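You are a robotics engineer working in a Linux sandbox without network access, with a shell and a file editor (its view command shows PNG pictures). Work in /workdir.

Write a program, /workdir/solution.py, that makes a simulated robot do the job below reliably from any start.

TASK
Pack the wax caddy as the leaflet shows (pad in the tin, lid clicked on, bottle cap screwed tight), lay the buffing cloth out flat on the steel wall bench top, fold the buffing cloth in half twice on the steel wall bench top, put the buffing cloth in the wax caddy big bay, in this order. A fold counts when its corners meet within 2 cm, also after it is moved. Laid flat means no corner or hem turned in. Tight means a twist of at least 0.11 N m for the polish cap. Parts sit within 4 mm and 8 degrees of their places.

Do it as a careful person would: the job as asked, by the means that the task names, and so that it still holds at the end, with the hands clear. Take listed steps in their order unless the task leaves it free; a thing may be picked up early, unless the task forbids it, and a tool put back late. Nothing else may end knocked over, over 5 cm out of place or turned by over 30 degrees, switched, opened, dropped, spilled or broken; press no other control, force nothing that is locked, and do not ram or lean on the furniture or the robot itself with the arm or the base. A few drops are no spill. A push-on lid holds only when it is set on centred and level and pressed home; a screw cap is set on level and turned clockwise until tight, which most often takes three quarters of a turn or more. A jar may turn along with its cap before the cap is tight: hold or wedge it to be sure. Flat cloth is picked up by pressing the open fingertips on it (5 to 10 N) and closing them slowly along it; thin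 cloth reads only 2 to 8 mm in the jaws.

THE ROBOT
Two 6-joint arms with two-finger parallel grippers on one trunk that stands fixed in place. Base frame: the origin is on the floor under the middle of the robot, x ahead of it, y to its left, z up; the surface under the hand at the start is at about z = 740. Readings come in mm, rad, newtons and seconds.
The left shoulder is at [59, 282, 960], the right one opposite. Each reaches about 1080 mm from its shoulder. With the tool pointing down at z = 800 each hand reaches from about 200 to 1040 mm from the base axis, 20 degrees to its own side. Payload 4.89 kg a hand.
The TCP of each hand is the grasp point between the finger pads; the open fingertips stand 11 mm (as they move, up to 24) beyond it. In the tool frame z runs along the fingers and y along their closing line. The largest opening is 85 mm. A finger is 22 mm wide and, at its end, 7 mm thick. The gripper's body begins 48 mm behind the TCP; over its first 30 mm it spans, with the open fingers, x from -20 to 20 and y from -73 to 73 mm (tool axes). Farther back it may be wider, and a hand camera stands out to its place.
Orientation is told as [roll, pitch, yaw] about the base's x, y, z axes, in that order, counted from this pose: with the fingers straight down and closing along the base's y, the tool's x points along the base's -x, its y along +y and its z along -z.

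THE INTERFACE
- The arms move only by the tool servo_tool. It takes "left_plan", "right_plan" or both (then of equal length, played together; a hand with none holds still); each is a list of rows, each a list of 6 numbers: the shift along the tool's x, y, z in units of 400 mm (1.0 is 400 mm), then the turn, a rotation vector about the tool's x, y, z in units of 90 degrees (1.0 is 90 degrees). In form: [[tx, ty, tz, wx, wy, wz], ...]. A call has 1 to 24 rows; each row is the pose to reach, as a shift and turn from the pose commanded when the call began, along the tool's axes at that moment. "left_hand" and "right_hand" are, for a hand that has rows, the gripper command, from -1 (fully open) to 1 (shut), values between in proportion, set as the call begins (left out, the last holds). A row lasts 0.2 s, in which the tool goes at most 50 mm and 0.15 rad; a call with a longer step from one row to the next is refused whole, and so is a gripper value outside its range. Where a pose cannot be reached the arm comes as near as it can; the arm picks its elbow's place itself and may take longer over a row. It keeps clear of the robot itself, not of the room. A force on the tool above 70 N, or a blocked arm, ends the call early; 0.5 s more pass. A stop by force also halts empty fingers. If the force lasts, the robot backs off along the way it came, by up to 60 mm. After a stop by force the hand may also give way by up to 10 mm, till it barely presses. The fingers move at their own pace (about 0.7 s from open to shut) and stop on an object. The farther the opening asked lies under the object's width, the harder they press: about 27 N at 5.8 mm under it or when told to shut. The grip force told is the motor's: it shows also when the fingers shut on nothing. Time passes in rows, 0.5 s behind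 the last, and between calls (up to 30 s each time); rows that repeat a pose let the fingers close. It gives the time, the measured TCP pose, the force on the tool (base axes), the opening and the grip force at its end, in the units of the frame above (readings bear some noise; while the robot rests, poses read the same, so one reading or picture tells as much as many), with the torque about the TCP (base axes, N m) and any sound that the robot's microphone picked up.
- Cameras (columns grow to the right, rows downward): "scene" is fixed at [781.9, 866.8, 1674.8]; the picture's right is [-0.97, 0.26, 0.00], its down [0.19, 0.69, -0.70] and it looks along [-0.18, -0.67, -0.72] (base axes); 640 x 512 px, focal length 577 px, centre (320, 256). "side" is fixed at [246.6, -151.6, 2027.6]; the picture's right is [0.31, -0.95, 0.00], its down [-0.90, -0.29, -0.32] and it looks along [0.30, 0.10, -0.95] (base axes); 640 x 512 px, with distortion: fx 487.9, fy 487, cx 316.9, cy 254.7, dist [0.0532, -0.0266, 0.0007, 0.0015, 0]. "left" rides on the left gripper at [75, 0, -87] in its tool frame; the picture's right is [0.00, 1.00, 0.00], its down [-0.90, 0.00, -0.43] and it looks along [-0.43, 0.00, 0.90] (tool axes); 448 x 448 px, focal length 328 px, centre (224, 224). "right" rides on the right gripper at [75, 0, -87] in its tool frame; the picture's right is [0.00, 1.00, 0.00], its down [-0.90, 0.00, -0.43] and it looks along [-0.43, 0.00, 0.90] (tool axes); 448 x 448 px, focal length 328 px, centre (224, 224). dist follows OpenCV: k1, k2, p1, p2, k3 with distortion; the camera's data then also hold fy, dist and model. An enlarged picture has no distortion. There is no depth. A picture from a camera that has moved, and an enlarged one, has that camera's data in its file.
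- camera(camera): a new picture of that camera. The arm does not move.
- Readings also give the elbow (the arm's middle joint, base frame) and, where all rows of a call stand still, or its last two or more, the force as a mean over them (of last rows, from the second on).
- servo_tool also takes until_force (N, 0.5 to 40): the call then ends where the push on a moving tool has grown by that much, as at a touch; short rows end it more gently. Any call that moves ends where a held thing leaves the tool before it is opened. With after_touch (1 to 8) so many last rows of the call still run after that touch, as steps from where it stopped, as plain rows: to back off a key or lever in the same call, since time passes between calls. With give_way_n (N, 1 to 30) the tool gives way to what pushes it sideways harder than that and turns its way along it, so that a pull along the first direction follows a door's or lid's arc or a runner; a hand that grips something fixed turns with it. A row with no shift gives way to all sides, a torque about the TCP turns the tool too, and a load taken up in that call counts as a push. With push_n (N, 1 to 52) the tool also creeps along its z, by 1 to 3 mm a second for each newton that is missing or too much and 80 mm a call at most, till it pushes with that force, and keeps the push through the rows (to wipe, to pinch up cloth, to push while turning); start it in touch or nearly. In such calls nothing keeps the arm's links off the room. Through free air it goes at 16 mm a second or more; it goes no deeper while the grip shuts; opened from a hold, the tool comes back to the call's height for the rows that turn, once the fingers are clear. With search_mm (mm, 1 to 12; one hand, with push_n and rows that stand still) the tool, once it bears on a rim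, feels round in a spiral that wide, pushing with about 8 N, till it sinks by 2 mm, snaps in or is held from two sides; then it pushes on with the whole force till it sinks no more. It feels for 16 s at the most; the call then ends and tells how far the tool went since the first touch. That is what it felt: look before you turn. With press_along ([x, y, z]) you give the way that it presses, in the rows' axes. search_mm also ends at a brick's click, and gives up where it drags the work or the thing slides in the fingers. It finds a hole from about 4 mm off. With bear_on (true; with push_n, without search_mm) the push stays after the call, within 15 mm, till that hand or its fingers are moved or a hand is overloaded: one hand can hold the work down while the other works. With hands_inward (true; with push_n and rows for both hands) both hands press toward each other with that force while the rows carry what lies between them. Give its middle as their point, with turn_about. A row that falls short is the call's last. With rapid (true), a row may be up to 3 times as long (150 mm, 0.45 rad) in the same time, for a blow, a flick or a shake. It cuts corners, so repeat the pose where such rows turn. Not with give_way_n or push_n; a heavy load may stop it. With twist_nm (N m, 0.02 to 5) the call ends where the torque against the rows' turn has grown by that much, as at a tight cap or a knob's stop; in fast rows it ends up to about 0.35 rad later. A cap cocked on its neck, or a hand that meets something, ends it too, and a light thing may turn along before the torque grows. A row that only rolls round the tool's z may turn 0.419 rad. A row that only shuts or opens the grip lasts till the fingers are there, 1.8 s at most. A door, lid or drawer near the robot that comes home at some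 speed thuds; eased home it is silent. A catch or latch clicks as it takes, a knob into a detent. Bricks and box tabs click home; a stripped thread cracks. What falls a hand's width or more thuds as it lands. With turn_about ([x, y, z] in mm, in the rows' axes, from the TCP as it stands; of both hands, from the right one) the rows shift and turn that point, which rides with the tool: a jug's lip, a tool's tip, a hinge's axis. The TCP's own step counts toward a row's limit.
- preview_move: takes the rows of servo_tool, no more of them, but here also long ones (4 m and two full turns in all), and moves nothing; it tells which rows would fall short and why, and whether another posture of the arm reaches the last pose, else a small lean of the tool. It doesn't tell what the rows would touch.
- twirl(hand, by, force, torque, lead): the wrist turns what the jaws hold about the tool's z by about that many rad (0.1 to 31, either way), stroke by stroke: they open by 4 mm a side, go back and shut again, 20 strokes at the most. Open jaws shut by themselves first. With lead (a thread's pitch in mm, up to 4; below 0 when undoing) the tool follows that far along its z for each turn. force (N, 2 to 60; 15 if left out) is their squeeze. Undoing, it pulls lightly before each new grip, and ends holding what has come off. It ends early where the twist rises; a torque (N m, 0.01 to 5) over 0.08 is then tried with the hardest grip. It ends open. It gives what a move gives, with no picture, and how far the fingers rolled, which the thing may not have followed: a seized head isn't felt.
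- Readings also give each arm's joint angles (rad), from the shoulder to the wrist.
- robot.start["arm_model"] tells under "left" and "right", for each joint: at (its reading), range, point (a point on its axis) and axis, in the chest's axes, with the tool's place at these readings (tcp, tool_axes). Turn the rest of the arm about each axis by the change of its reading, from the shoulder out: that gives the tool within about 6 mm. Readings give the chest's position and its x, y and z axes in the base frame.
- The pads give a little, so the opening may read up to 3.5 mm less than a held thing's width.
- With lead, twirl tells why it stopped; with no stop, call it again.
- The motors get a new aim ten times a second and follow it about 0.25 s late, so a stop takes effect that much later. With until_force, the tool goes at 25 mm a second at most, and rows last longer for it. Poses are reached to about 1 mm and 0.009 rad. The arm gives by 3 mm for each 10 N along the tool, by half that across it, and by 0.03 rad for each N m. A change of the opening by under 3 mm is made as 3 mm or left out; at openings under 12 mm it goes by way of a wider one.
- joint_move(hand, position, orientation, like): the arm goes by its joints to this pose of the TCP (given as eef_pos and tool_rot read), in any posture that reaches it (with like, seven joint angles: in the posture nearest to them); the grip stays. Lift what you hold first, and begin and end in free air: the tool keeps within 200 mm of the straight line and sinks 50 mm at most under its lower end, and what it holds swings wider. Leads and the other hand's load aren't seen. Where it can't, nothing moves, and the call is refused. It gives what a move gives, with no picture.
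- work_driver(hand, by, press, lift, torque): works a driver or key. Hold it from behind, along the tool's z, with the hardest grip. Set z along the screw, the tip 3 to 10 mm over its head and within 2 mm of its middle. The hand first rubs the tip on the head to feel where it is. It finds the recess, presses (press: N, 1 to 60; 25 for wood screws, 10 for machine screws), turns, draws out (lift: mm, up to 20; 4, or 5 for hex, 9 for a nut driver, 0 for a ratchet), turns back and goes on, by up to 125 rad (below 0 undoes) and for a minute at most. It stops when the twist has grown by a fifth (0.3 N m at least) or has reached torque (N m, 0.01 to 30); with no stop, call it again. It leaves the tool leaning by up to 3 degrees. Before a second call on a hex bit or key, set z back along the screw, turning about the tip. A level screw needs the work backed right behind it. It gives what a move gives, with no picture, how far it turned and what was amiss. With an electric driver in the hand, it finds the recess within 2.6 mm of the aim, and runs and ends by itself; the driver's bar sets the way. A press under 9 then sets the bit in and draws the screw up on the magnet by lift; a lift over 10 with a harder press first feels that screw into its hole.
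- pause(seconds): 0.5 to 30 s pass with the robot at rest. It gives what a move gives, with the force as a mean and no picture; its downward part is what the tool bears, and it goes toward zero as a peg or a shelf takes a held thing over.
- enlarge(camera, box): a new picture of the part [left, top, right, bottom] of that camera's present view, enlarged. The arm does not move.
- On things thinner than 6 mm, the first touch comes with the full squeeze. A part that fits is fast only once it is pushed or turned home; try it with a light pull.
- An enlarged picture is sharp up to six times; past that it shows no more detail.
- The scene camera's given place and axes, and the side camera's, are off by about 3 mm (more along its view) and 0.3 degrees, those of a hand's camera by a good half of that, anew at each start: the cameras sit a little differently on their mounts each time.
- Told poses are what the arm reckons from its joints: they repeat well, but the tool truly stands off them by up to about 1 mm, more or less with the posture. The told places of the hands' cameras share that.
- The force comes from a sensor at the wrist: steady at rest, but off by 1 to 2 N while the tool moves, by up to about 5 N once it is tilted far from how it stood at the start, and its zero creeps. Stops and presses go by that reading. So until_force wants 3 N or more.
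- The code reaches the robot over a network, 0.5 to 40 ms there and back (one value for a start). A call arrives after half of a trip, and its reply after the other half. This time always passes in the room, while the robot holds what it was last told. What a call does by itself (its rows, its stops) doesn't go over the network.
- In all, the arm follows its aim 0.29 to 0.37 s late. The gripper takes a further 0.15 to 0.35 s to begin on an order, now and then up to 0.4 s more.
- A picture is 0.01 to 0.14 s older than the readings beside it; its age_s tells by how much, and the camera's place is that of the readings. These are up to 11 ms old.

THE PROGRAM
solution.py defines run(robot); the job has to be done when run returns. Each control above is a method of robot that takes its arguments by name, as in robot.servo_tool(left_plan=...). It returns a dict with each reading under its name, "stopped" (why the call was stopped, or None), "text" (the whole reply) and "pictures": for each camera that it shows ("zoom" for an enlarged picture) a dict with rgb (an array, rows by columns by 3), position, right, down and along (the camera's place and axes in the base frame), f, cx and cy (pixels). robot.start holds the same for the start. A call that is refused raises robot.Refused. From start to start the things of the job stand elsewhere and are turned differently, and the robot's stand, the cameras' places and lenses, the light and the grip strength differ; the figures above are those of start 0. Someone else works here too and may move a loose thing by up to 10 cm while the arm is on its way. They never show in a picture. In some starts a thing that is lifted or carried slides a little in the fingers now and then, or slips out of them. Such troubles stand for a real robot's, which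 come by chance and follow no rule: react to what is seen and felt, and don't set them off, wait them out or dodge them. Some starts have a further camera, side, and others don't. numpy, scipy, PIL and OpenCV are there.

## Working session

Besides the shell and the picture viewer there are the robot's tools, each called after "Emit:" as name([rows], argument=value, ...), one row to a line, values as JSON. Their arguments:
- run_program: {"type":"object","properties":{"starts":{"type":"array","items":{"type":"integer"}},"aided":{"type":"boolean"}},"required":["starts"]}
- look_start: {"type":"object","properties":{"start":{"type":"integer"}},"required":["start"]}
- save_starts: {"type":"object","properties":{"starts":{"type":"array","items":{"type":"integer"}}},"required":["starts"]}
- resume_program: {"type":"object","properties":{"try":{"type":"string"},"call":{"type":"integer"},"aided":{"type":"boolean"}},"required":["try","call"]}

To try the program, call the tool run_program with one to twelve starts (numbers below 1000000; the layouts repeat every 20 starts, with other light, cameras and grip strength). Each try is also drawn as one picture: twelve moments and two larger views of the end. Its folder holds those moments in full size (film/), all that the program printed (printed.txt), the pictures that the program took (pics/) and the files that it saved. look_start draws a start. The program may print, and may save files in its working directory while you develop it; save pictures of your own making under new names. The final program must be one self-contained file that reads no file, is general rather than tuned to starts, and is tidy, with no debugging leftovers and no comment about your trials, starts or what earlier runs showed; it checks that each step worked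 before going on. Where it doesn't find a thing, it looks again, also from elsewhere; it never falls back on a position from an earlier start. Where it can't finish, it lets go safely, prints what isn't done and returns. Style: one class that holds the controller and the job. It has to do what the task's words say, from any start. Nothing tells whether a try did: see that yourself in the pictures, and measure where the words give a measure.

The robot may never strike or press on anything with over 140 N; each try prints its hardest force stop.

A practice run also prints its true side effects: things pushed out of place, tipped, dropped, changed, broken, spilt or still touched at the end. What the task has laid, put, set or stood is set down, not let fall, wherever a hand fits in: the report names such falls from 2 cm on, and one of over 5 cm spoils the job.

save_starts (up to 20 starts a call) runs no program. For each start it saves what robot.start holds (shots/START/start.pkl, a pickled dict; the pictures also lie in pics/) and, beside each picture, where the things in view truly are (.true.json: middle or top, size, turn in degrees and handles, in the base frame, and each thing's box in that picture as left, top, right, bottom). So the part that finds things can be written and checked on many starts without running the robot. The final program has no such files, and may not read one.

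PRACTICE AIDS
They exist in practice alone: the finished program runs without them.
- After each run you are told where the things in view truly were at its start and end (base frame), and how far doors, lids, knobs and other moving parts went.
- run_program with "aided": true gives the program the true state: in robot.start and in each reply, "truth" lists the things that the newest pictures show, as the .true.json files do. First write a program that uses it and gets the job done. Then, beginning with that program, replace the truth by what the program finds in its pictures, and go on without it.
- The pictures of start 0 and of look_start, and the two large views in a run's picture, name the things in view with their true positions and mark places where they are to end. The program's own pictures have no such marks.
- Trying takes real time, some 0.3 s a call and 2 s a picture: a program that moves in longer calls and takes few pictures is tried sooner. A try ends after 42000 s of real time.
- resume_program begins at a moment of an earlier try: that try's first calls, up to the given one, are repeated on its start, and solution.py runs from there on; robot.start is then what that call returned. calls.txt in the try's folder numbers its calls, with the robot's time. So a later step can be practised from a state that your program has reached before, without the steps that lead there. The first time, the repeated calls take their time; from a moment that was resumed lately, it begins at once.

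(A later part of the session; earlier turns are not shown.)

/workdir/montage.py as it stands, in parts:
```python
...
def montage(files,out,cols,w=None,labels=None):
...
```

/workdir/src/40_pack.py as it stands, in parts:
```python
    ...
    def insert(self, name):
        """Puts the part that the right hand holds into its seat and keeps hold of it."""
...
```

```bash
cd /workdir && cat src/50_outline*; cat src/dev.py
```

```text
    # ----------------------------------------------------------- seeing the cloth

    def trace(self, views, middle, half):
        """The cloth's outline, anticlockwise in steps of 1 mm, and its height, from the shift between views."""
        points = self.grid(middle - half, middle + half, 1.0)
        tints = np.array([self.tint(cv2.GaussianBlur(self.sample(pic, points, TABLE + 1), (0, 0), 0.8), "purple")
                          for pic in views])
        merged = self.mean_seen(tints)
        cells = self.outline(merged > 0.5).astype(float)
        if len(cells) < 200:
            raise Unfinished("the cloth was lost from view")
        if cv2.contourArea(cells.astype(np.float32), True) < 0:
            cells = cells[::-1]
        cells = ndimage.gaussian_filter1d(cells, 1.2, axis=0, mode="wrap")
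        run = np.cumsum(np.linalg.norm(cells - np.roll(cells, 1, 0), axis=1))
        cells = np.stack([np.interp(np.arange(run[-1]), run, column, period=run[-1]) for column in cells.T], -1)
        outward = self.turned(np.roll(cells, -3, 0) - np.roll(cells, 3, 0), -QUARTER)
        outward /= np.linalg.norm(outward, axis=1, keepdims=True) + 1e-6
        cells += 0.5 * outward
        shifts, slants = [], []
        for pic, tint in zip(views, tints):
            mask = np.zeros(merged.shape, np.uint8)
            cv2.fillPoly(mask, [self.outline(np.where(np.isnan(tint), merged, tint) > 0.5)[:, ::-1].copy()], 1)
            depth = cv2.distanceTransform(mask, cv2.DIST_L2, 5) - cv2.distanceTransform(1 - mask, cv2.DIST_L2, 5)
            shifts.append(ndimage.map_coordinates(cv2.GaussianBlur(depth, (0, 0), 1), cells.T, order=1))
            lens = pic["position"]
            slants.append(((points[0, 0] + cells - lens[:2]) * outward).sum(1) / (lens[2] - TABLE))
        slants = np.array(slants) - np.mean(slants, 0)
        heights = (np.array(shifts) * slants).sum(0) / ((slants ** 2).sum(0) + 1e-6)
        return points[0, 0] + cells, heights - np.clip(np.percentile(heights, 15), -3, 2)

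    def corners(self, heights):
        """The points of the outline; doubt is small where it is square, sharp and low, as a free corner is."""
        border, count = self.cloth, len(self.cloth)
        ahead, behind = np.roll(border, -14, 0) - border, border - np.roll(border, 14, 0)
        bend = self.wrap(self.bearing(ahead.T) - self.bearing(behind.T))
        found = []
        for index in np.nonzero((bend == ndimage.maximum_filter1d(bend, 41, mode="wrap")) & (bend > 0.5))[0]:
            legs = [border[(index + side * np.arange(5, 26)) % count] for side in (1, -1)]
            ways = [self.unit(leg[11:].mean(0) - leg[:10].mean(0)) for leg in legs]
            crooked = max(np.std(leg @ self.turned(way, QUARTER)) for leg, way in zip(legs, ways))
            angle = self.wrap(self.bearing(ways[1]) - self.bearing(ways[0]) - QUARTER)
            inward = self.turned(ways[0], (angle + QUARTER) / 2)
            doubt = abs(angle) / 0.35 + crooked / 1.5 + self.bulk(heights, index)
            found.append(Corner(border[index] - 1.5 * inward, ways, inward, index, doubt))
        return found

    @staticmethod
    def bulk(heights, index):
        """A measure of how high the outline stands round one of its points."""
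        near, far = (np.clip(heights.take(index + np.arange(-span, span + 1), mode="wrap"), 0, 20).mean()
                     for span in (12, 40))
        return near / 3 + far / 8

    def share(self):
        """How much of the cloth's area its outline holds."""
        return cv2.contourArea(self.cloth.astype(np.float32)) / CLOTH ** 2

    def skew(self):
        """By how much the sides of the outline are turned from the base's axes."""
        return self.wrap(np.radians(cv2.minAreaRect(self.cloth.astype(np.float32))[2]), QUARTER)

    def squared(self):
        """The outline turned square to the base, and the indices of its four outermost points."""
        square = self.turned(self.cloth, -self.skew())
        return square, (square @ DIAGONALS.T).argmax(0)

    def in_bay(self):
        return np.abs(self.cloth - self.caddy["bay"]).max() < 108

    def open_way(self):
        """Where the free corners of the folded cloth point: far left on the bench, near left in the bay."""
        return DIAGONALS[int(self.in_bay())]

    def top_hem(self, pic, corner, outward, along):
        """How far inside a corner of the outline the top layer ends, from the shade on the layers under it."""
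        depths, runs, shades = np.arange(-36, 3, 0.4), np.arange(-42, -12, 0.6), []
        for slope in np.linspace(-0.2, 0.2, 11):
            points = corner + (depths[:, None] + slope * (runs + 8))[..., None] * outward + runs[:, None] * along
            shades.append(np.log(self.sample(pic, points, TABLE + 7).sum(-1) + 30).mean(1))
        drops = -np.nan_to_num(ndimage.gaussian_filter1d(shades, 1.5, order=1)).min(0) / 0.4
        hems = find_peaks(ndimage.gaussian_filter1d(drops, 1.5), height=0.014, prominence=0.006)[0]
        return -depths[hems[0]] if len(hems) else 0.0

    def stagger(self, pic):
        """How far apart the corners of the folded layers lie: the top one, and those that make the outline's step."""
        square, way = self.squared()[0], self.open_way()
        steps = square[(square @ (way * [[4, 1], [1, 4]]).T).argmax(0)]
        corner = self.turned((steps * np.sign(way)).max(0) * np.sign(way), self.skew())
        sides = self.turned(np.diag(np.sign(way)), self.skew())
        top = corner - sum(self.top_hem(pic, corner, out, along) * out for out, along in (sides, sides[::-1]))
        points = np.array([top, *self.turned(steps, self.skew())])
        return np.linalg.norm(points - points[:, None], axis=2).max()

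    def tips(self, heights):
        """The outline's four tips; a corner that is turned in makes a blunt one."""
        square, _ = self.squared()
        for way in DIAGONALS:
            depth = (square @ way).max() - square @ way
            local, place = ((part * np.sign(way)).max(0) * np.sign(way) for part in (square[depth < 90], square))
            short = max(local @ way, place @ way - 8) - (square @ way).max()
            yield Tip(self.turned(place, self.skew()), np.ptp(square[depth < 10] @ self.turned(way, QUARTER)) > 34,
                      short + 1.5 * heights[depth < 5].mean())

    def lies_flat(self, tips):
        """Tells whether the outline is the whole square, with four sharp corners and no dent in a hem."""
        square, indices = self.squared()
        ends = square[indices].astype(np.float32)
        dent = max(cv2.pointPolygonTest(ends, tuple(xy), True) for xy in square[::4])
        side = np.linalg.norm(ends - np.roll(ends, 1, 0), axis=1).min()
        if self.share() > 0.8: self.log("flat? side %.0f dent %.0f" % (side, dent), ["%.0f%s" % (t.flaw, "B" * int(t.blunt)) for t in tips])  # dev
        return not any(tip.blunt for tip in tips) and self.share() > 0.965 and side > CLOTH - 17 and dent < 9

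    def look_from(self, hand, pose):
        """Clears the other hand away and takes this one, opened, to a viewing pose."""
        self.park(OTHER[hand])
        self.fly({hand: self.detour(hand, pose, 900)}, {hand: 85})

    def spot_cloth(self, hand, around, half):
        """Looks down on where the cloth should be, or searches the bench; gives the picture and its middle."""
        for _ in range(4):
            self.look_from(hand, self.vantage(hand, around, 520))
            pic = self.picture(hand, [*around, TABLE], half)
            found = self.find_heap([pic])
            if not found:
                self.survey([])
            middle = (self.cloth.min(0) + self.cloth.max(0)) / 2
            if found and np.abs(self.cloth - around).max() < half - 15:
                return pic, middle
            around, half = middle, 310
        raise Unfinished("the cloth could not be seen as a whole")

    def view_cloth(self, around):
        """Traces the cloth from above and from four sides; gives the heights along its outline."""
        pic, middle = self.spot_cloth("left", around, 310)
        views = [pic]
        for offset in ((-190, 0), (0, -190), (190, 0), (0, 190)):
            self.fly({"left": [self.vantage("left", middle, 410, offset)]})
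            views.append(self.picture("left", [*middle, TABLE], 250))
        self.cloth, heights = self.trace(views, middle, 270)
        return heights

    def gauge(self, hand, around, half):
        """Measures the flat or folded cloth, or gives None if it is not seen.

        The two views are half a turn apart, so that the camera's own error cancels."""
        seen = []
        for yaw in (QUARTER, -QUARTER):
            self.look_from(hand, self.eye(around, 200 + 1.5 * half, yaw=yaw))
            self.note(self.robot.pause(seconds=0.5))
            pic = self.picture(hand, [*around, TABLE], half)
            if not self.find_heap([pic]):
                return None
            self.cloth = self.trace([pic], around, half)[0]
            square, tips = self.squared()
            halves = (square[tips] + square[np.roll(tips, -1)]) / 2
            middles = self.cloth[np.linalg.norm(square - halves[:, None], axis=2).argmin(1)]
            seen.append((middles, np.ptp(square, axis=0), self.stagger(pic)))
        self.gauged([one[0] for one in seen], [one[1] for one in seen]); self.log([one[2] for one in seen])  # dev
        return Square(*(np.mean(both, 0) for both in zip(*seen)))

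    def outermost(self, pic, around, way):
        """The corner of the lying cloth that is near around and points this way, or None."""
        points = self.grid(around - 35, around + 35, 0.7)
        purple = cv2.blur(np.nan_to_num(self.tint(self.sample(pic, points, TABLE + 2), "purple")), (3, 3)) > 0.5
        if purple.mean() < 0.02:
            return None
        corner = points[purple][(points[purple] @ way).argmax()]
        return corner if np.abs(corner - around).max() < 32 else None


import time, json
TRUE={'tin':'paste wax tin','pad':'applicator pad','lid':'wax tin lid','bottle':'polish bottle','cap':'polish cap','brush':'detail brush'}
class Dev(WaxKitJob):
    def __init__(s, robot):
        super().__init__(robot); s.T0=time.time(); s.f=open('log.txt','a'); s.T={}; s.n=0; s.tag='x'; s.note(robot.start)
        if 'left_eef_pos' not in s.state: s.note(robot.pause(seconds=.5))
    def note(s,r):
        for t in r.get('truth') or []: s.T[t['name']]=t
        r=super().note(r)
        if r.get('pictures'): s.fresh=s.state['t']
        if r.get('stopped') and not any(w in r['stopped'] for w in ('changed by as muc','left the tool')) or 'short' in (r.get('text') or ''):
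            import inspect; s.log('  !STOP',[f.function for f in inspect.stack()[1:7] if f.function not in('play','follow','move')],(r.get('stopped') or '')[:160],[l[:160] for l in r['text'].split('\n') if 'short' in l or 'hardest' in l])
        return r
    def log(s,*a):
        np.set_printoptions(precision=1,suppress=True,linewidth=250)
        print('[%4.0f %5.1f]'%(time.time()-s.T0,s.state['t']),*a,file=s.f,flush=True)
    def truth(s,name):
        for t in s.state.get('truth') or []:
            if t['name']==TRUE.get(name,name): return t
    def say(s,tag,hands=HANDS):
        st=s.state
        s.log(tag,*[f"| {h[0]} {st[h+'_eef_pos']} F{st[h+'_contact_force']} o{st[h+'_opening']} g{st[h+'_grip_force']}" for h in hands],(st['stopped'] or '')[:70],[l for l in st['text'].split('\n') if 'heard' in l] or '')
    def picture(s,hand,around=None,half=None):
        import inspect
        pic=super().picture(hand,around,half); s.n+=1
        fr=inspect.stack()[1]; 
        for fr in inspect.stack()[1:]:
            if not fr.function.startswith('<'): break
        name='p%03d_%s_%s'%(s.n,fr.function,str(fr.frame.f_locals.get('name','')).replace(' ',''))
        d={k:(v.tolist() if isinstance(v,np.ndarray) else v) for k,v in pic.items() if k not in('rgb','image')}
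        d.update(truth=s.state.get('truth'),cloth=s.truth('buffing cloth'),known=s.T,hand=hand,pose=s.pose(hand).tolist(),opening=s.opening(hand),t=s.state['t'],around=None if around is None else [float(v) for v in around])
        cv2.imwrite(name+'.png',pic['rgb'][:,:,::-1]); json.dump(d,open(name+'.json','w')); return pic
    def true_at(s,name):
        t=s.truth(name.replace('filled ','')); return t and (t['centre'],t['tilt'])
    def in_hand(s,hand,name): return ''
    def own(s):
        c=s.T.get('buffing cloth'); return None if c is None else np.array(c['own_corners'])
    def viewed(s,corners):
        if time.time()-s.T0>s.LIMIT: raise Unfinished('dev time limit')
        if not s.truth('buffing cloth'): s.scene()
        c=s.T.get('buffing cloth')
        if c is None: s.log('VIEW %.3f'%s.share(),sorted(round(float(k.doubt),1) for k in corners)[:5]); return
        O=s.own(); f=lambda k:(lambda d:'%.1f%s'%(k.doubt,'T%d'%d.argmin() if d.min()<9 else ''))(np.linalg.norm(O[:,:2]-k.xy,axis=1))
        s.log('VIEW p%d %.3f'%(s.n-4,s.share()),c['lies_open'],c['top_z'],' '.join(f(k) for k in sorted(corners,key=lambda k:k.doubt)[:5]),O.astype(int).tolist())
    def gauged(s,middles,sizes):
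        if not s.truth('buffing cloth'): s.scene()
        O=s.own()
        if O is None: s.log('GAUGE',np.mean(sizes,0)); return
        s.log('GAUGE p%d'%(s.n-1),'size',np.mean(sizes,0),'spread %.0f'%np.linalg.norm(O-O[:,None],axis=2).max(),O.astype(int).tolist(),'mid',np.mean(middles,0).round(1).tolist(),'diff',np.mean(middles[0]-middles[1],0))
    SWING=False; LIMIT=4000; fresh=-1
    def report(s):
        if not s.truth('buffing cloth') or s.fresh!=s.state['t']: s.scene()
        if not s.truth('buffing cloth') and s.robot.start.get('truth') is not None: s.note(s.robot.camera(camera='right'))
        O=s.own()
        if O is not None and s.truth('buffing cloth'): s.log('   true',O.round(1).tolist(),s.T['buffing cloth']['top_z'])
    def short(s,poses):
        for h,p in poses.items():
            e=np.linalg.norm((s.pose(h)-p)[:3]); a=np.abs((s.pose(h)-p)[3:]).max()
            if e>3 or a>.05: s.log('  SHORT',h,round(e),round(a,2),p.round(1),s.state['stopped'])
    def peek(s,name,h='left'):
        p=s.pose(h); s.picture(h,p[:3]+s.axes(p)@[0,0,25],80); s.say(name); s.report()
    BRISK=True; PEEK=False; GRAB=(23,56,0); BENCH=False; ARC=((-137,141,-0.1,QUARTER),(-70,111,.3,2.0),(-36,62,.5,2.35),(-16,15,.6,2.7))
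    STRIP=((6,-40,50,.6,70,55),(6,-12,12,.6,70,55),(6,24,12,.6,70,55),(36,24,9,.2,44,50),(52,25,8,0,12,32),(66,26,8,0,5,20),(92,26,8,0,5,14),(92,26,8,0,0,14),(135,26,8,0,6,14))
    def bench_trial(s,start,ahead,depth,opening,twist):
        yaw=s.pose('right')[5]; s.move('right',s.leaning(start+35*ahead,795,yaw),s.leaning(start+50*ahead,795,yaw),s.leaning(start+70*ahead,760,yaw),s.leaning(start+70*ahead,746,yaw),step=25)
        s.say('in bay (bench)',['right']); s.report(); s.unpinch(['right'],opening); return start+(70+depth)*ahead
    def bias(s,b): s.ARC=((-141+b,137+b,-0.1,QUARTER),(-76+1.5*b,108+.85*b,.3,2.0),(-43+1.8*b,60+.55*b,.5,2.35),(-24+2*b,15,.6,2.7))
    def scene(s):
        if s.robot.start.get('truth') is not None: s.note(s.robot.camera(camera='scene'))
    def sweep(s):
        s.survey([]); b=s.caddy['bay']; n={'left':0,'right':0}
        for i in range(10):
            s.scene(); todo=[s.T[TRUE[k]] for k in ['bottle','brush','tin','lid','pad','cap'] if TRUE[k] in s.T]
            todo=[t for t in todo if b[1]+100<t['centre'][1]<b[1]+790 and t['centre'][2]>735]
            if not todo: break
            t=todo[0]; p=t['centre']; d=t['size'][0]; z=max(747,740+t['size'][2]-25)+s.tip(d); h='left' if p[1]>20 else 'right'
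            if t.get('tilt',0)>30: z=747+s.tip(d)
            if s.pose(OTHER[h])[2]<1000: s.park(OTHER[h])
            s.travel(h,s.at(p,880,0),min(85,d+26)); s.move(h,s.at(p,z,0)); s.stand({h:0}); j=n[h]; n[h]+=1
            q=b+([-310+70*(j%3),885-70*(j//3)] if h=='left' else [-320+70*(j%3),-190+70*(j//3)])
            s.fly({h:[s.at(p,890,0),s.at(q,890,0),s.at(q,z+40,0)]}); s.move(h,s.at(q,z+8,0),step=20); s.stand({h:min(85,d+20)}); s.fly({h:[s.at(q,900,0)]})
        s.loose={}; s.log('swept',[(k,s.T[TRUE[k]]['centre']) for k in TRUE if TRUE[k] in s.T],b)
```

```bash
cd /workdir && ls runs/095_start219/pics | head -20; ls runs/095_start219/pics | wc -l; head -c 1200 runs/095_start219/calls.txt; echo; grep -n enlarge runs/095_start219/calls.txt | sed -n 30,50p | cut -c1-220; cat montage.py; cat /tmp/fo4.py
```

```text
000_left.json
000_left.png
000_right.json
000_right.png
000_scene.json
000_scene.png
000_side.json
000_side.png
003_left.json
003_left.png
004_right.json
004_right.png
007_left.json
007_left.png
008_right.json
008_right.png
010_left.json
010_left.png
011_right.json
011_right.png
706
1 1.6 s servo_tool
2 3.3 s servo_tool
3 3.3 s camera
4 3.3 s camera
5 5.7 s servo_tool
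6 5.7 s camera
7 5.7 s camera
8 7.0 s servo_tool
9 7.0 s camera
10 7.0 s camera
11 9.3 s servo_tool
12 9.3 s camera
13 9.3 s camera
14 10.9 s servo_tool
15 10.9 s camera
16 11.0 s camera
17 12.4 s servo_tool
18 12.4 s camera
19 12.4 s camera
20 18.2 s servo_tool
21 19.2 s pause
22 19.3 s enlarge
23 21.7 s servo_tool
24 22.9 s servo_tool
25 24.0 s pause
26 24.0 s enlarge
27 26.8 s servo_tool
28 29.6 s servo_tool
29 30.7 s pause
30 30.7 s enlarge
31 32.3 s servo_tool
32 32.4 s enlarge
33 34.2 s servo_tool
34 36.2 s servo_tool
35 37.3 s servo_tool
36 42.7 s servo_tool
37 43.7 s servo_tool
38 44.8 s pause
39 44.8 s enlarge
40 48.2 s servo_tool
41 50.6 s servo_tool
42 69.0 s servo_tool
43 70.8 s servo_tool
44 71.9 s servo_tool
45 74.5 s servo_tool
46 75.5 s pause
47 75.5 s enlarge
48 78.2 s servo_tool
49 79.2 s pause
50 79.2 s enlarge
51 81.7 s servo_tool
52 81.7 s enlarge
53 83.3 s servo_tool
54 85.2 s servo_tool
55 86.2 s servo_tool
56 91.4 s servo_tool
57 92.4 s pause
58 92.5 s enlarge
59 96.1 s servo_tool
60 98.7 s servo_tool
61 100.3 s servo_tool
62 101.3 s servo_tool
63 104.0 s servo_tool
64 105
203:203 325.9 s enlarge
210:210 340.5 s enlarge
217:217 351.1 s enlarge
220:220 356.3 s enlarge
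222:222 358.9 s enlarge
224:224 360.5 s enlarge
226:226 361.9 s enlarge
228:228 363.2 s enlarge
242:242 391.2 s enlarge
244:244 392.5 s enlarge
246:246 394.0 s enlarge
248:248 395.7 s enlarge
250:250 397.1 s enlarge
269:269 434.1 s enlarge
271:271 435.3 s enlarge
273:273 436.7 s enlarge
275:275 438.1 s enlarge
277:277 439.5 s enlarge
285:285 454.4 s enlarge
287:287 456.9 s enlarge
289:289 458.5 s enlarge
import sys,cv2,numpy as np
def montage(files,out,cols,w=None,labels=None):
    ims=[cv2.imread(f) if isinstance(f,str) else f for f in files]
    if w: ims=[cv2.resize(i,(w,int(i.shape[0]*w/i.shape[1])),interpolation=cv2.INTER_AREA if w<i.shape[1] else cv2.INTER_CUBIC) for i in ims]
    H=max(i.shape[0] for i in ims);W=max(i.shape[1] for i in ims)
    rows=(len(ims)+cols-1)//cols
    M=np.zeros((rows*H,cols*W,3),np.uint8)
    for k,i in enumerate(ims):
        r,c=divmod(k,cols); M[r*H:r*H+i.shape[0],c*W:c*W+i.shape[1]]=i
        l=labels[k] if labels else (files[k].split('/')[-1] if isinstance(files[k],str) else str(k))
        cv2.putText(M,str(l),(c*W+4,r*H+16),0,0.5,(0,0,0),3);cv2.putText(M,str(l),(c*W+4,r*H+16),0,0.5,(0,255,255),1)
    cv2.imwrite(out,M)
if __name__=='__main__':
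    montage(sys.argv[4:],sys.argv[1],int(sys.argv[2]),int(sys.argv[3]) or None)
import sys; sys.path.insert(0,'/tmp')
from fo import *
tiles=[]
runs=[(sys.argv[1],x) for x in sys.argv[2:]]
for r,st in runs:
    Z=sorted(glob.glob(f'runs/{r}_start{st}/pics/*zoom.png'),key=lambda f:int(f.split('/')[-1].split('_')[0]))[-10:]
    row=[]
    for f,z,way in ((Z[5],744,0),(Z[6],744,0),(Z[8],748,1),(Z[9],748,1)):
        p=load(f); s.find_heap([p]); c=s.trace([p],aim(p),140)[0]; s.cloth=c; sk=s.skew()
        sq,t=s.squared(); mx=s.turned(sq,-way*QUARTER); near=mx[np.linalg.norm(mx-mx[(mx@DIAGONALS[0]).argmax()],axis=1)<40].max(0)
        pts=s.turned(s.grid(near-45,near+15,0.3),sk+way*QUARTER)
        im=np.nan_to_num(s.sample(p,pts,z)); m=s.tint(im,'purple')>.9; med=np.median(im[m],0); im=np.clip((im-med)*2.2+(150,70,170),0,255).astype(np.uint8).transpose(1,0,2)[::-1,:,::-1].copy()
        for k in range(-40,20,10):
            c=int((45+k)/.3); cv2.line(im,(c,0),(c,6),(0,0,255),1); c=int((15-k)/.3); cv2.line(im,(0,c),(6,c),(0,0,255),1)
        cv2.putText(im,str(st),(10,25),0,.6,(0,0,255),2); row.append(im[:200,:200])
    tiles.append(np.vstack(row))
cv2.imwrite('m1.png',np.hstack(tiles))
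```

```bash
cd /workdir && cat > /tmp/vw.py <<'E'
import sys,re,glob,cv2,json,numpy as np
sys.path.insert(0,'/workdir')
from montage import montage
def rounds(run):
    calls=[l.split() for l in open(f'runs/{run}/calls.txt')]
    kinds={int(c[0]):c[3] for c in calls}
    R=[]
    n=1
    while n in kinds:
        if all(kinds.get(n+2*k)=='enlarge' for k in range(5)) and all(kinds.get(n+2*k+1)=='servo_tool' for k in range(4)) and kinds.get(n+10)!='enlarge':
            R.append(n); n+=9
        else: n+=1
    return R
def f(run,n):
    return glob.glob(f'runs/{run}/pics/{n:03d}_zoom.png')[0]
if __name__=='__main__':
    run=sys.argv[1]; a,b=int(sys.argv[2]),int(sys.argv[3]); cols=int(sys.argv[4]); w=int(sys.argv[5])
    R=rounds(run); print(len(R),R)
    ims=[];labs=[]
    for i,n in list(enumerate(R))[a:b]:
        im=cv2.imread(f(run,n)); m=((im[...,0].astype(int)-im[...,1]>25)&(im[...,2].astype(int)-im[...,1]>15))
        ys,xs=np.nonzero(cv2.erode(m.astype(np.uint8),np.ones((3,3))))
        cx,cy=(xs.min()+xs.max())//2,(ys.min()+ys.max())//2; h=int(im.shape[0]*.33)
        im=cv2.copyMakeBorder(im,h,h,h,h,cv2.BORDER_CONSTANT)[cy:cy+2*h,cx:cx+2*h]
        ims.append(im); labs.append(f'{i} c{n}')
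    montage(ims,'m1.png',cols,w,labs)
E
python3 /tmp/vw.py 095_start219 6 36 6 300; python3 -c "
import cv2;print(cv2.imread('/workdir/runs/095_start219/pics/220_zoom.png').shape)"
```

```text
58 [220, 242, 269, 285, 301, 328, 344, 409, 427, 448, 471, 492, 519, 546, 567, 588, 611, 632, 655, 676, 699, 720, 747, 774, 801, 828, 855, 882, 909, 936, 956, 977, 997, 1024, 1044, 1064, 1084, 1104, 1125, 1146, 1173, 1193, 1220, 1236, 1268, 1284, 1318, 1334, 1350, 1377, 1393, 1409, 1443, 1459, 1493, 1509, 1543, 1570]Traceback (most recent call last):
  File "/tmp/vw.py", line 21, in <module>
    im=cv2.imread(f(run,n)); m=((im[...,0].astype(int)-im[...,1]>25)&(im[...,2].astype(int)-im[...,1]>15))
                  ~^^^^^^^
  File "/tmp/vw.py", line 15, in f
    return glob.glob(f'runs/{run}/pics/{n:03d}_zoom.png')[0]
           ~~~~~~~~~~~~~~~~~~~~~~~~~~~~~~~~~~~~~~~~~~~~~~^^^
IndexError: list index out of range
[ WARN:0@0.005] global loadsave.cpp:275 findDecoder imread_('/workdir/runs/095_start219/pics/220_zoom.png'): can't open/read file: check file path/integrity
Traceback (most recent call last):
  File "<string>", line 2, in <module>
    import cv2;print(cv2.imread('/workdir/runs/095_start219/pics/220_zoom.png').shape)
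                     ^^^^^^^^^^^^^^^^^^^^^^^^^^^^^^^^^^^^^^^^^^^^^^^^^^^^^^^^^^^^^^^^
AttributeError: 'NoneType' object has no attribute 'shape'
```

View /workdir/m1.png

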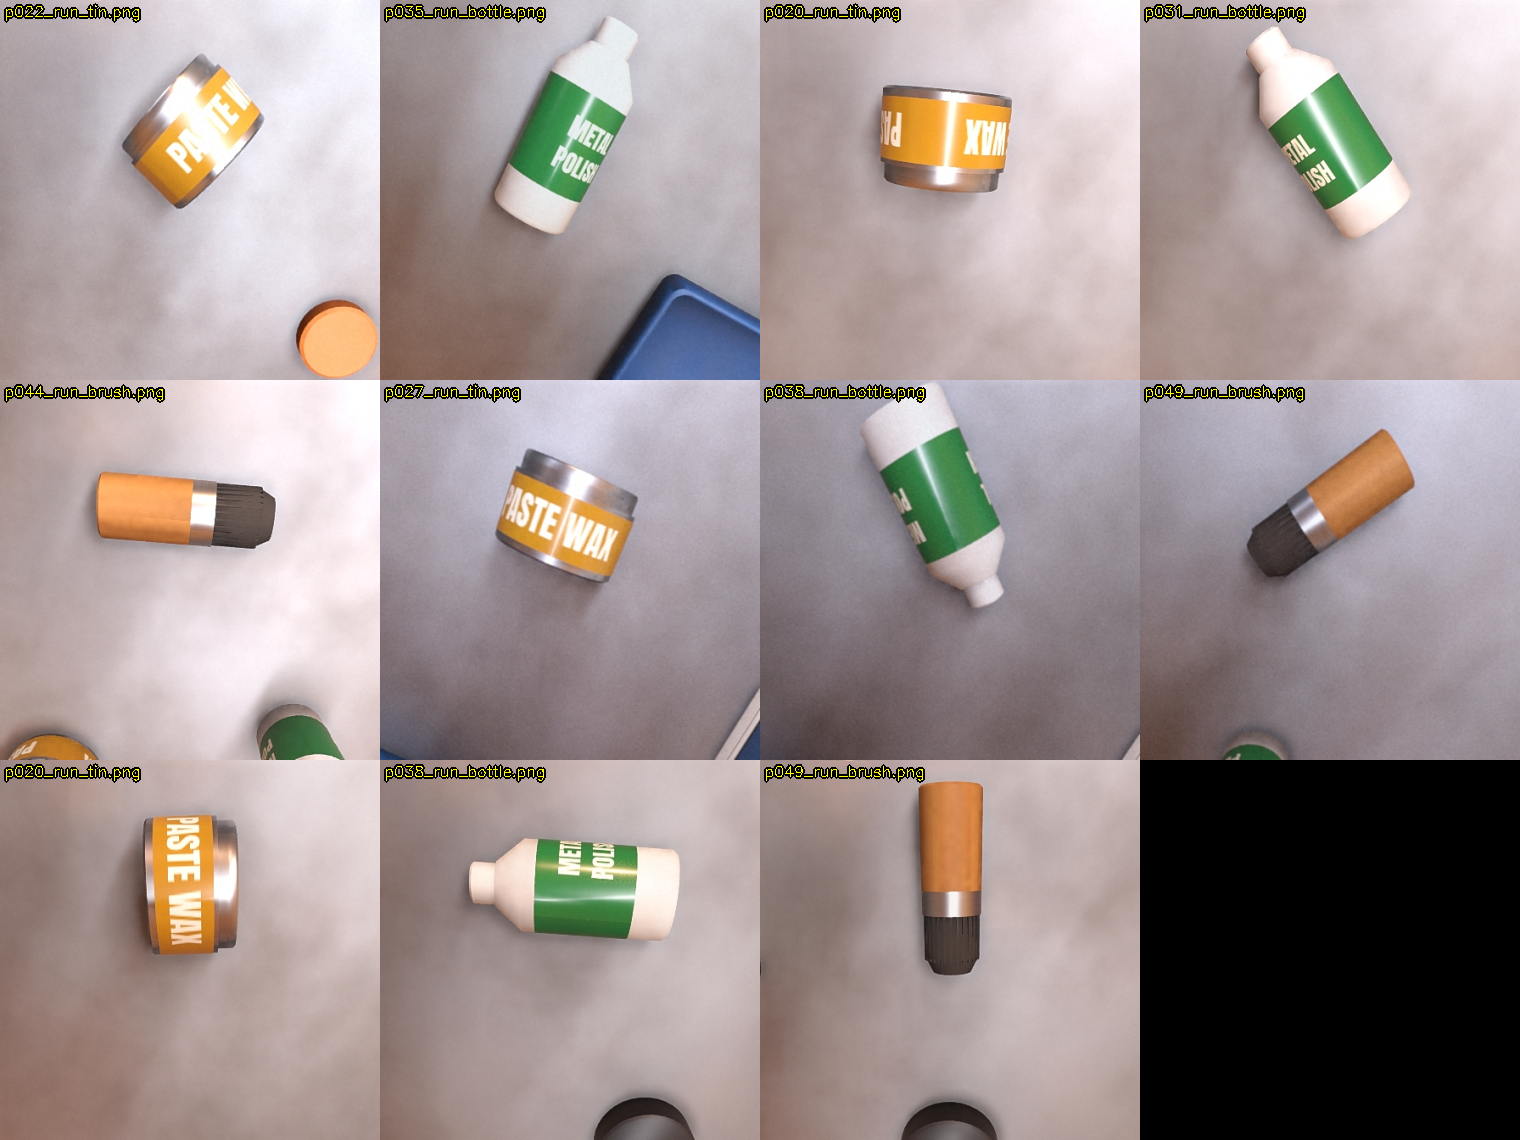

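```bash
cd /workdir && ls runs/095_start219/pics | grep png | sort -n | sed -n '40,70p;340,360p' | tr '\n' ' '; grep -c -E 'enlarge|camera' runs/095_start219/calls.txt
```

```text
155_zoom.png 157_zoom.png 164_left.png 166_left.png 168_left.png 172_zoom.png 174_zoom.png 186_zoom.png 188_zoom.png 199_zoom.png 213_zoom.png 234_zoom.png 236_zoom.png 244_zoom.png 252_zoom.png 255_zoom.png 257_zoom.png 259_zoom.png 261_zoom.png 263_zoom.png 279_zoom.png 281_zoom.png 283_zoom.png 285_zoom.png 287_zoom.png 308_zoom.png 310_zoom.png 312_zoom.png 314_zoom.png 316_zoom.png 324_zoom.png 1581_zoom.png 1583_zoom.png 1585_zoom.png 1587_zoom.png 1613_zoom.png 1615_zoom.png 1617_zoom.png 1619_zoom.png 1621_zoom.png 1641_zoom.png 1643_zoom.png 1645_zoom.png 1647_zoom.png 1649_zoom.png 349
```

```bash
cd /workdir && cat > /tmp/vw.py <<'E'
import sys,re,glob,cv2,json,numpy as np
sys.path.insert(0,'/workdir')
from montage import montage
def rounds(run):
    Z=sorted(int(f.split('/')[-1].split('_')[0]) for f in glob.glob(f'runs/{run}/pics/*_zoom.png'))
    S=set(Z); R=[]
    for n in Z:
        if all(n+2*k in S for k in range(5)) and n+10 not in S: R.append(n)
    return R
def callrounds(run):
    calls=[l.split() for l in open(f'runs/{run}/calls.txt')]
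    kinds={int(c[0]):c[3] for c in calls}
    return [n for n in kinds if all(kinds.get(n+2*k)=='enlarge' for k in range(5)) and kinds.get(n+10)!='enlarge']
def f(run,n):
    return f'runs/{run}/pics/{n:03d}_zoom.png'
if __name__=='__main__':
    run=sys.argv[1]; a,b=int(sys.argv[2]),int(sys.argv[3]); cols=int(sys.argv[4]); w=int(sys.argv[5])
    R=rounds(run); C=callrounds(run); print(len(R),len(C),C[a:b])
    ims=[];labs=[]
    for i,n in list(enumerate(R))[a:b]:
        im=cv2.imread(f(run,n)); m=((im[...,0].astype(int)-im[...,1]>25)&(im[...,2].astype(int)-im[...,1]>15))
        m=cv2.erode(m.astype(np.uint8),np.ones((3,3))); k,lab,st,_=cv2.connectedComponentsWithStats(m); j=1+st[1:,4].argmax()
        ys,xs=np.nonzero(lab==j)
        cx,cy=(xs.min()+xs.max())//2,(ys.min()+ys.max())//2; h=int(im.shape[0]*.31)
        im=cv2.copyMakeBorder(im,h,h,h,h,cv2.BORDER_CONSTANT)[cy:cy+2*h,cx:cx+2*h]
        ims.append(im); labs.append(f'{i} c{C[i] if i<len(C) else 0}')
    montage(ims,'m1.png',cols,w,labs)
E
python3 /tmp/vw.py 095_start219 6 36 6 300
```

```text
53 58 [344, 409, 427, 448, 471, 492, 519, 546, 567, 588, 611, 632, 655, 676, 699, 720, 747, 774, 801, 828, 855, 882, 909, 936, 956, 977, 997, 1024, 1044, 1064]
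```

View /workdir/m1.png

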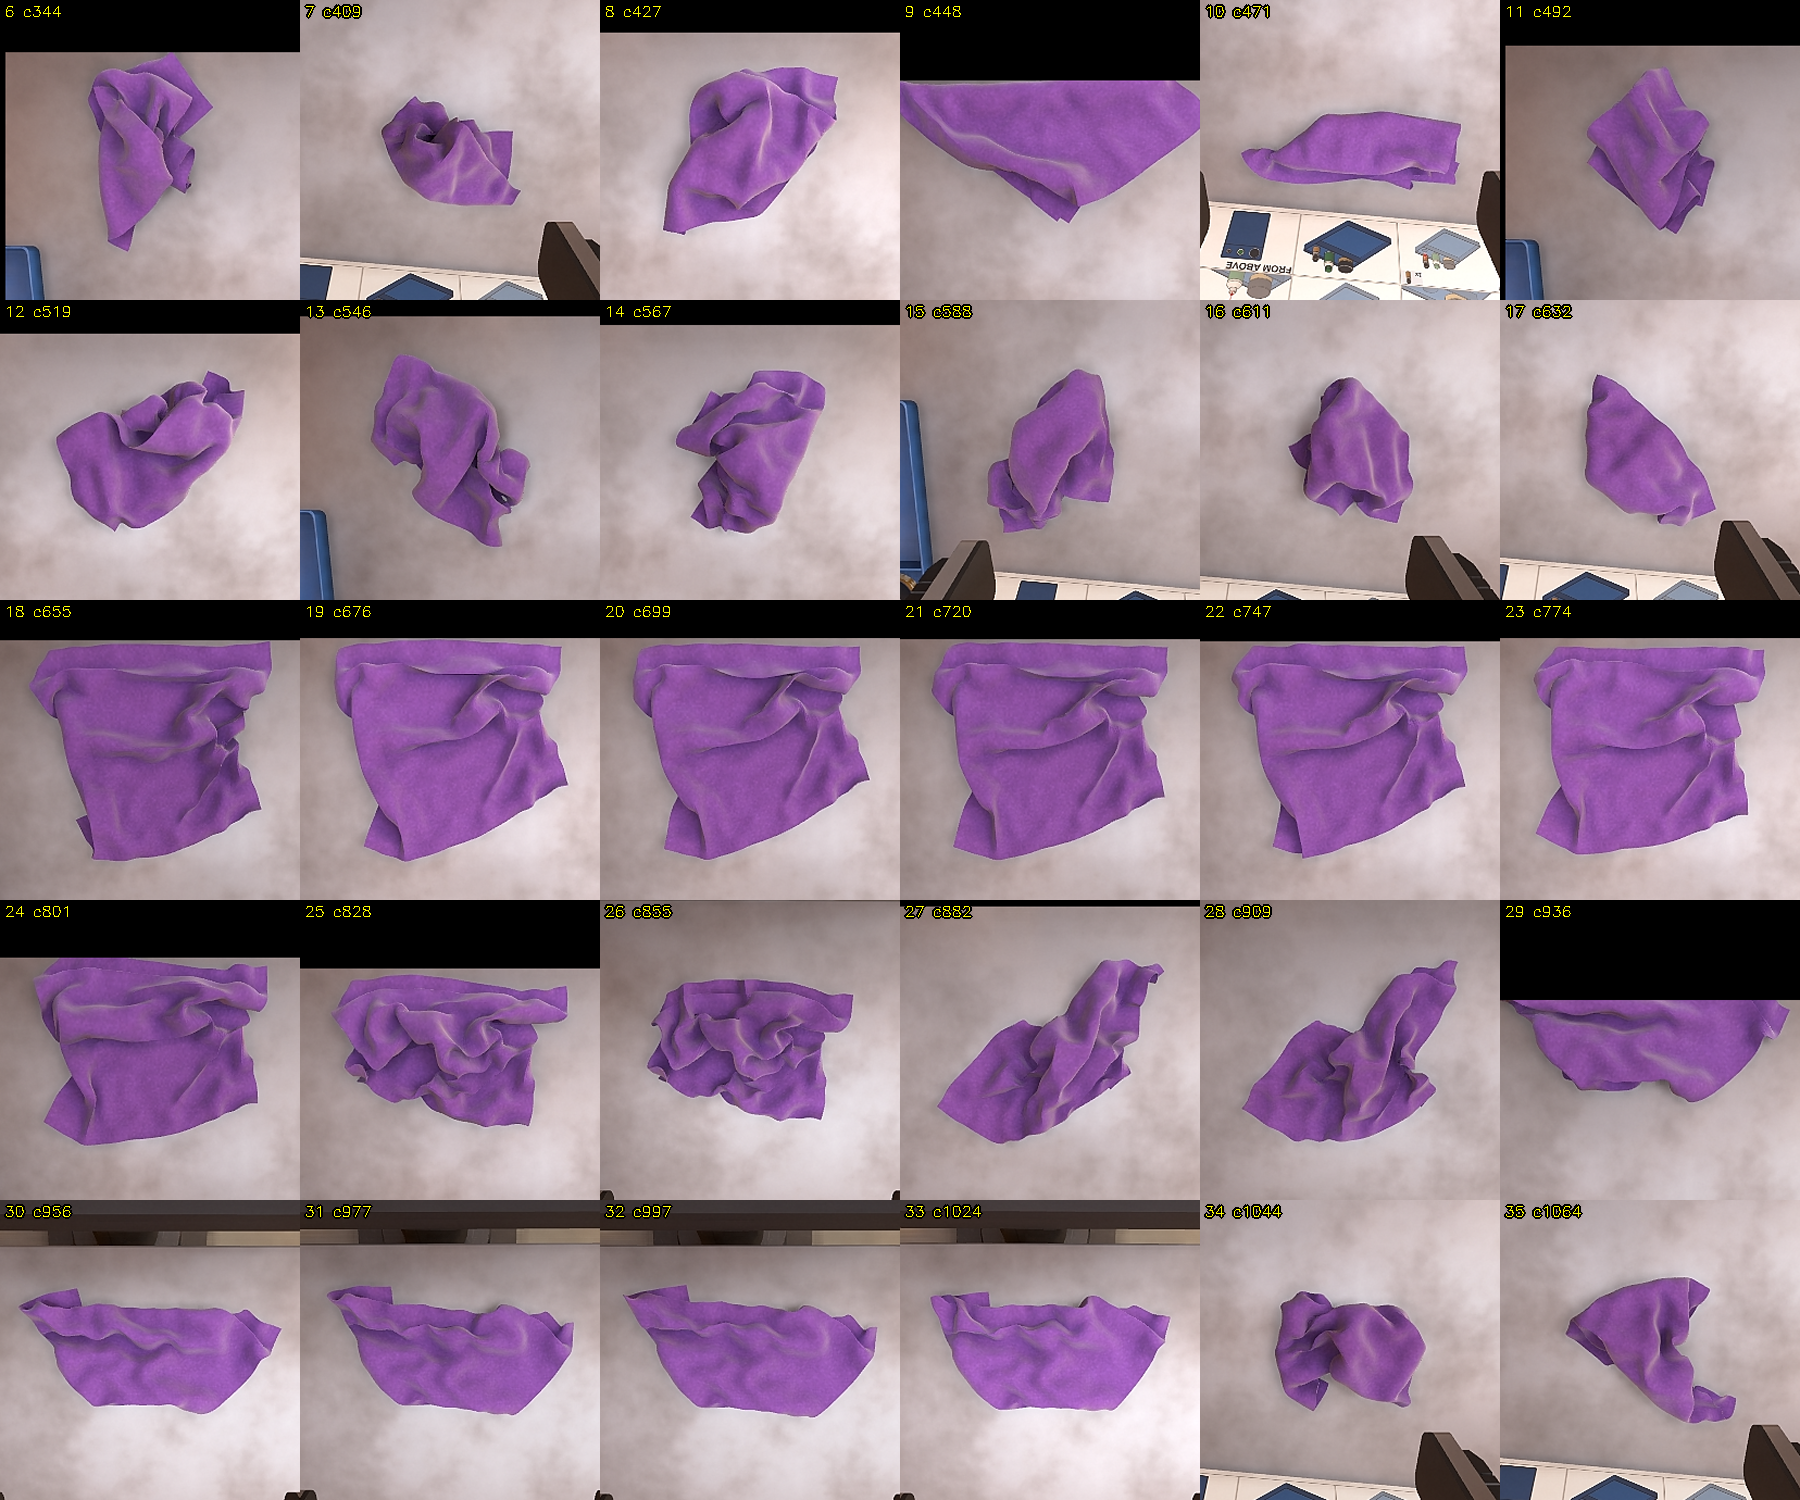

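```bash
cd /workdir && python3 /tmp/vw.py 095_start223 0 48 8 240; cp m1.png m2.png; python3 /tmp/vw.py 095_start215 0 50 8 240
```

```text
87 95 [206, 228, 255, 275, 297, 317, 344, 371, 392, 419, 446, 473, 500, 527, 554, 581, 604, 631, 658, 679, 706, 733, 756, 776, 799, 826, 853, 880, 900, 923, 941, 959, 980, 1007, 1023, 1055, 1087, 1119, 1146, 1162, 1196, 1212, 1256, 1290, 1306, 1396, 1416, 1439]
44 50 [191, 213, 233, 260, 287, 314, 341, 362, 382, 402, 429, 449, 470, 490, 517, 538, 558, 579, 606, 627, 647, 674, 701, 728, 755, 784, 811, 838, 854, 888, 922, 956, 972, 1006, 1033, 1049, 1083, 1117, 1151, 1185, 1212, 1228, 1262, 1296, 1330, 1365, 1381, 1408, 1424, 1458]
```

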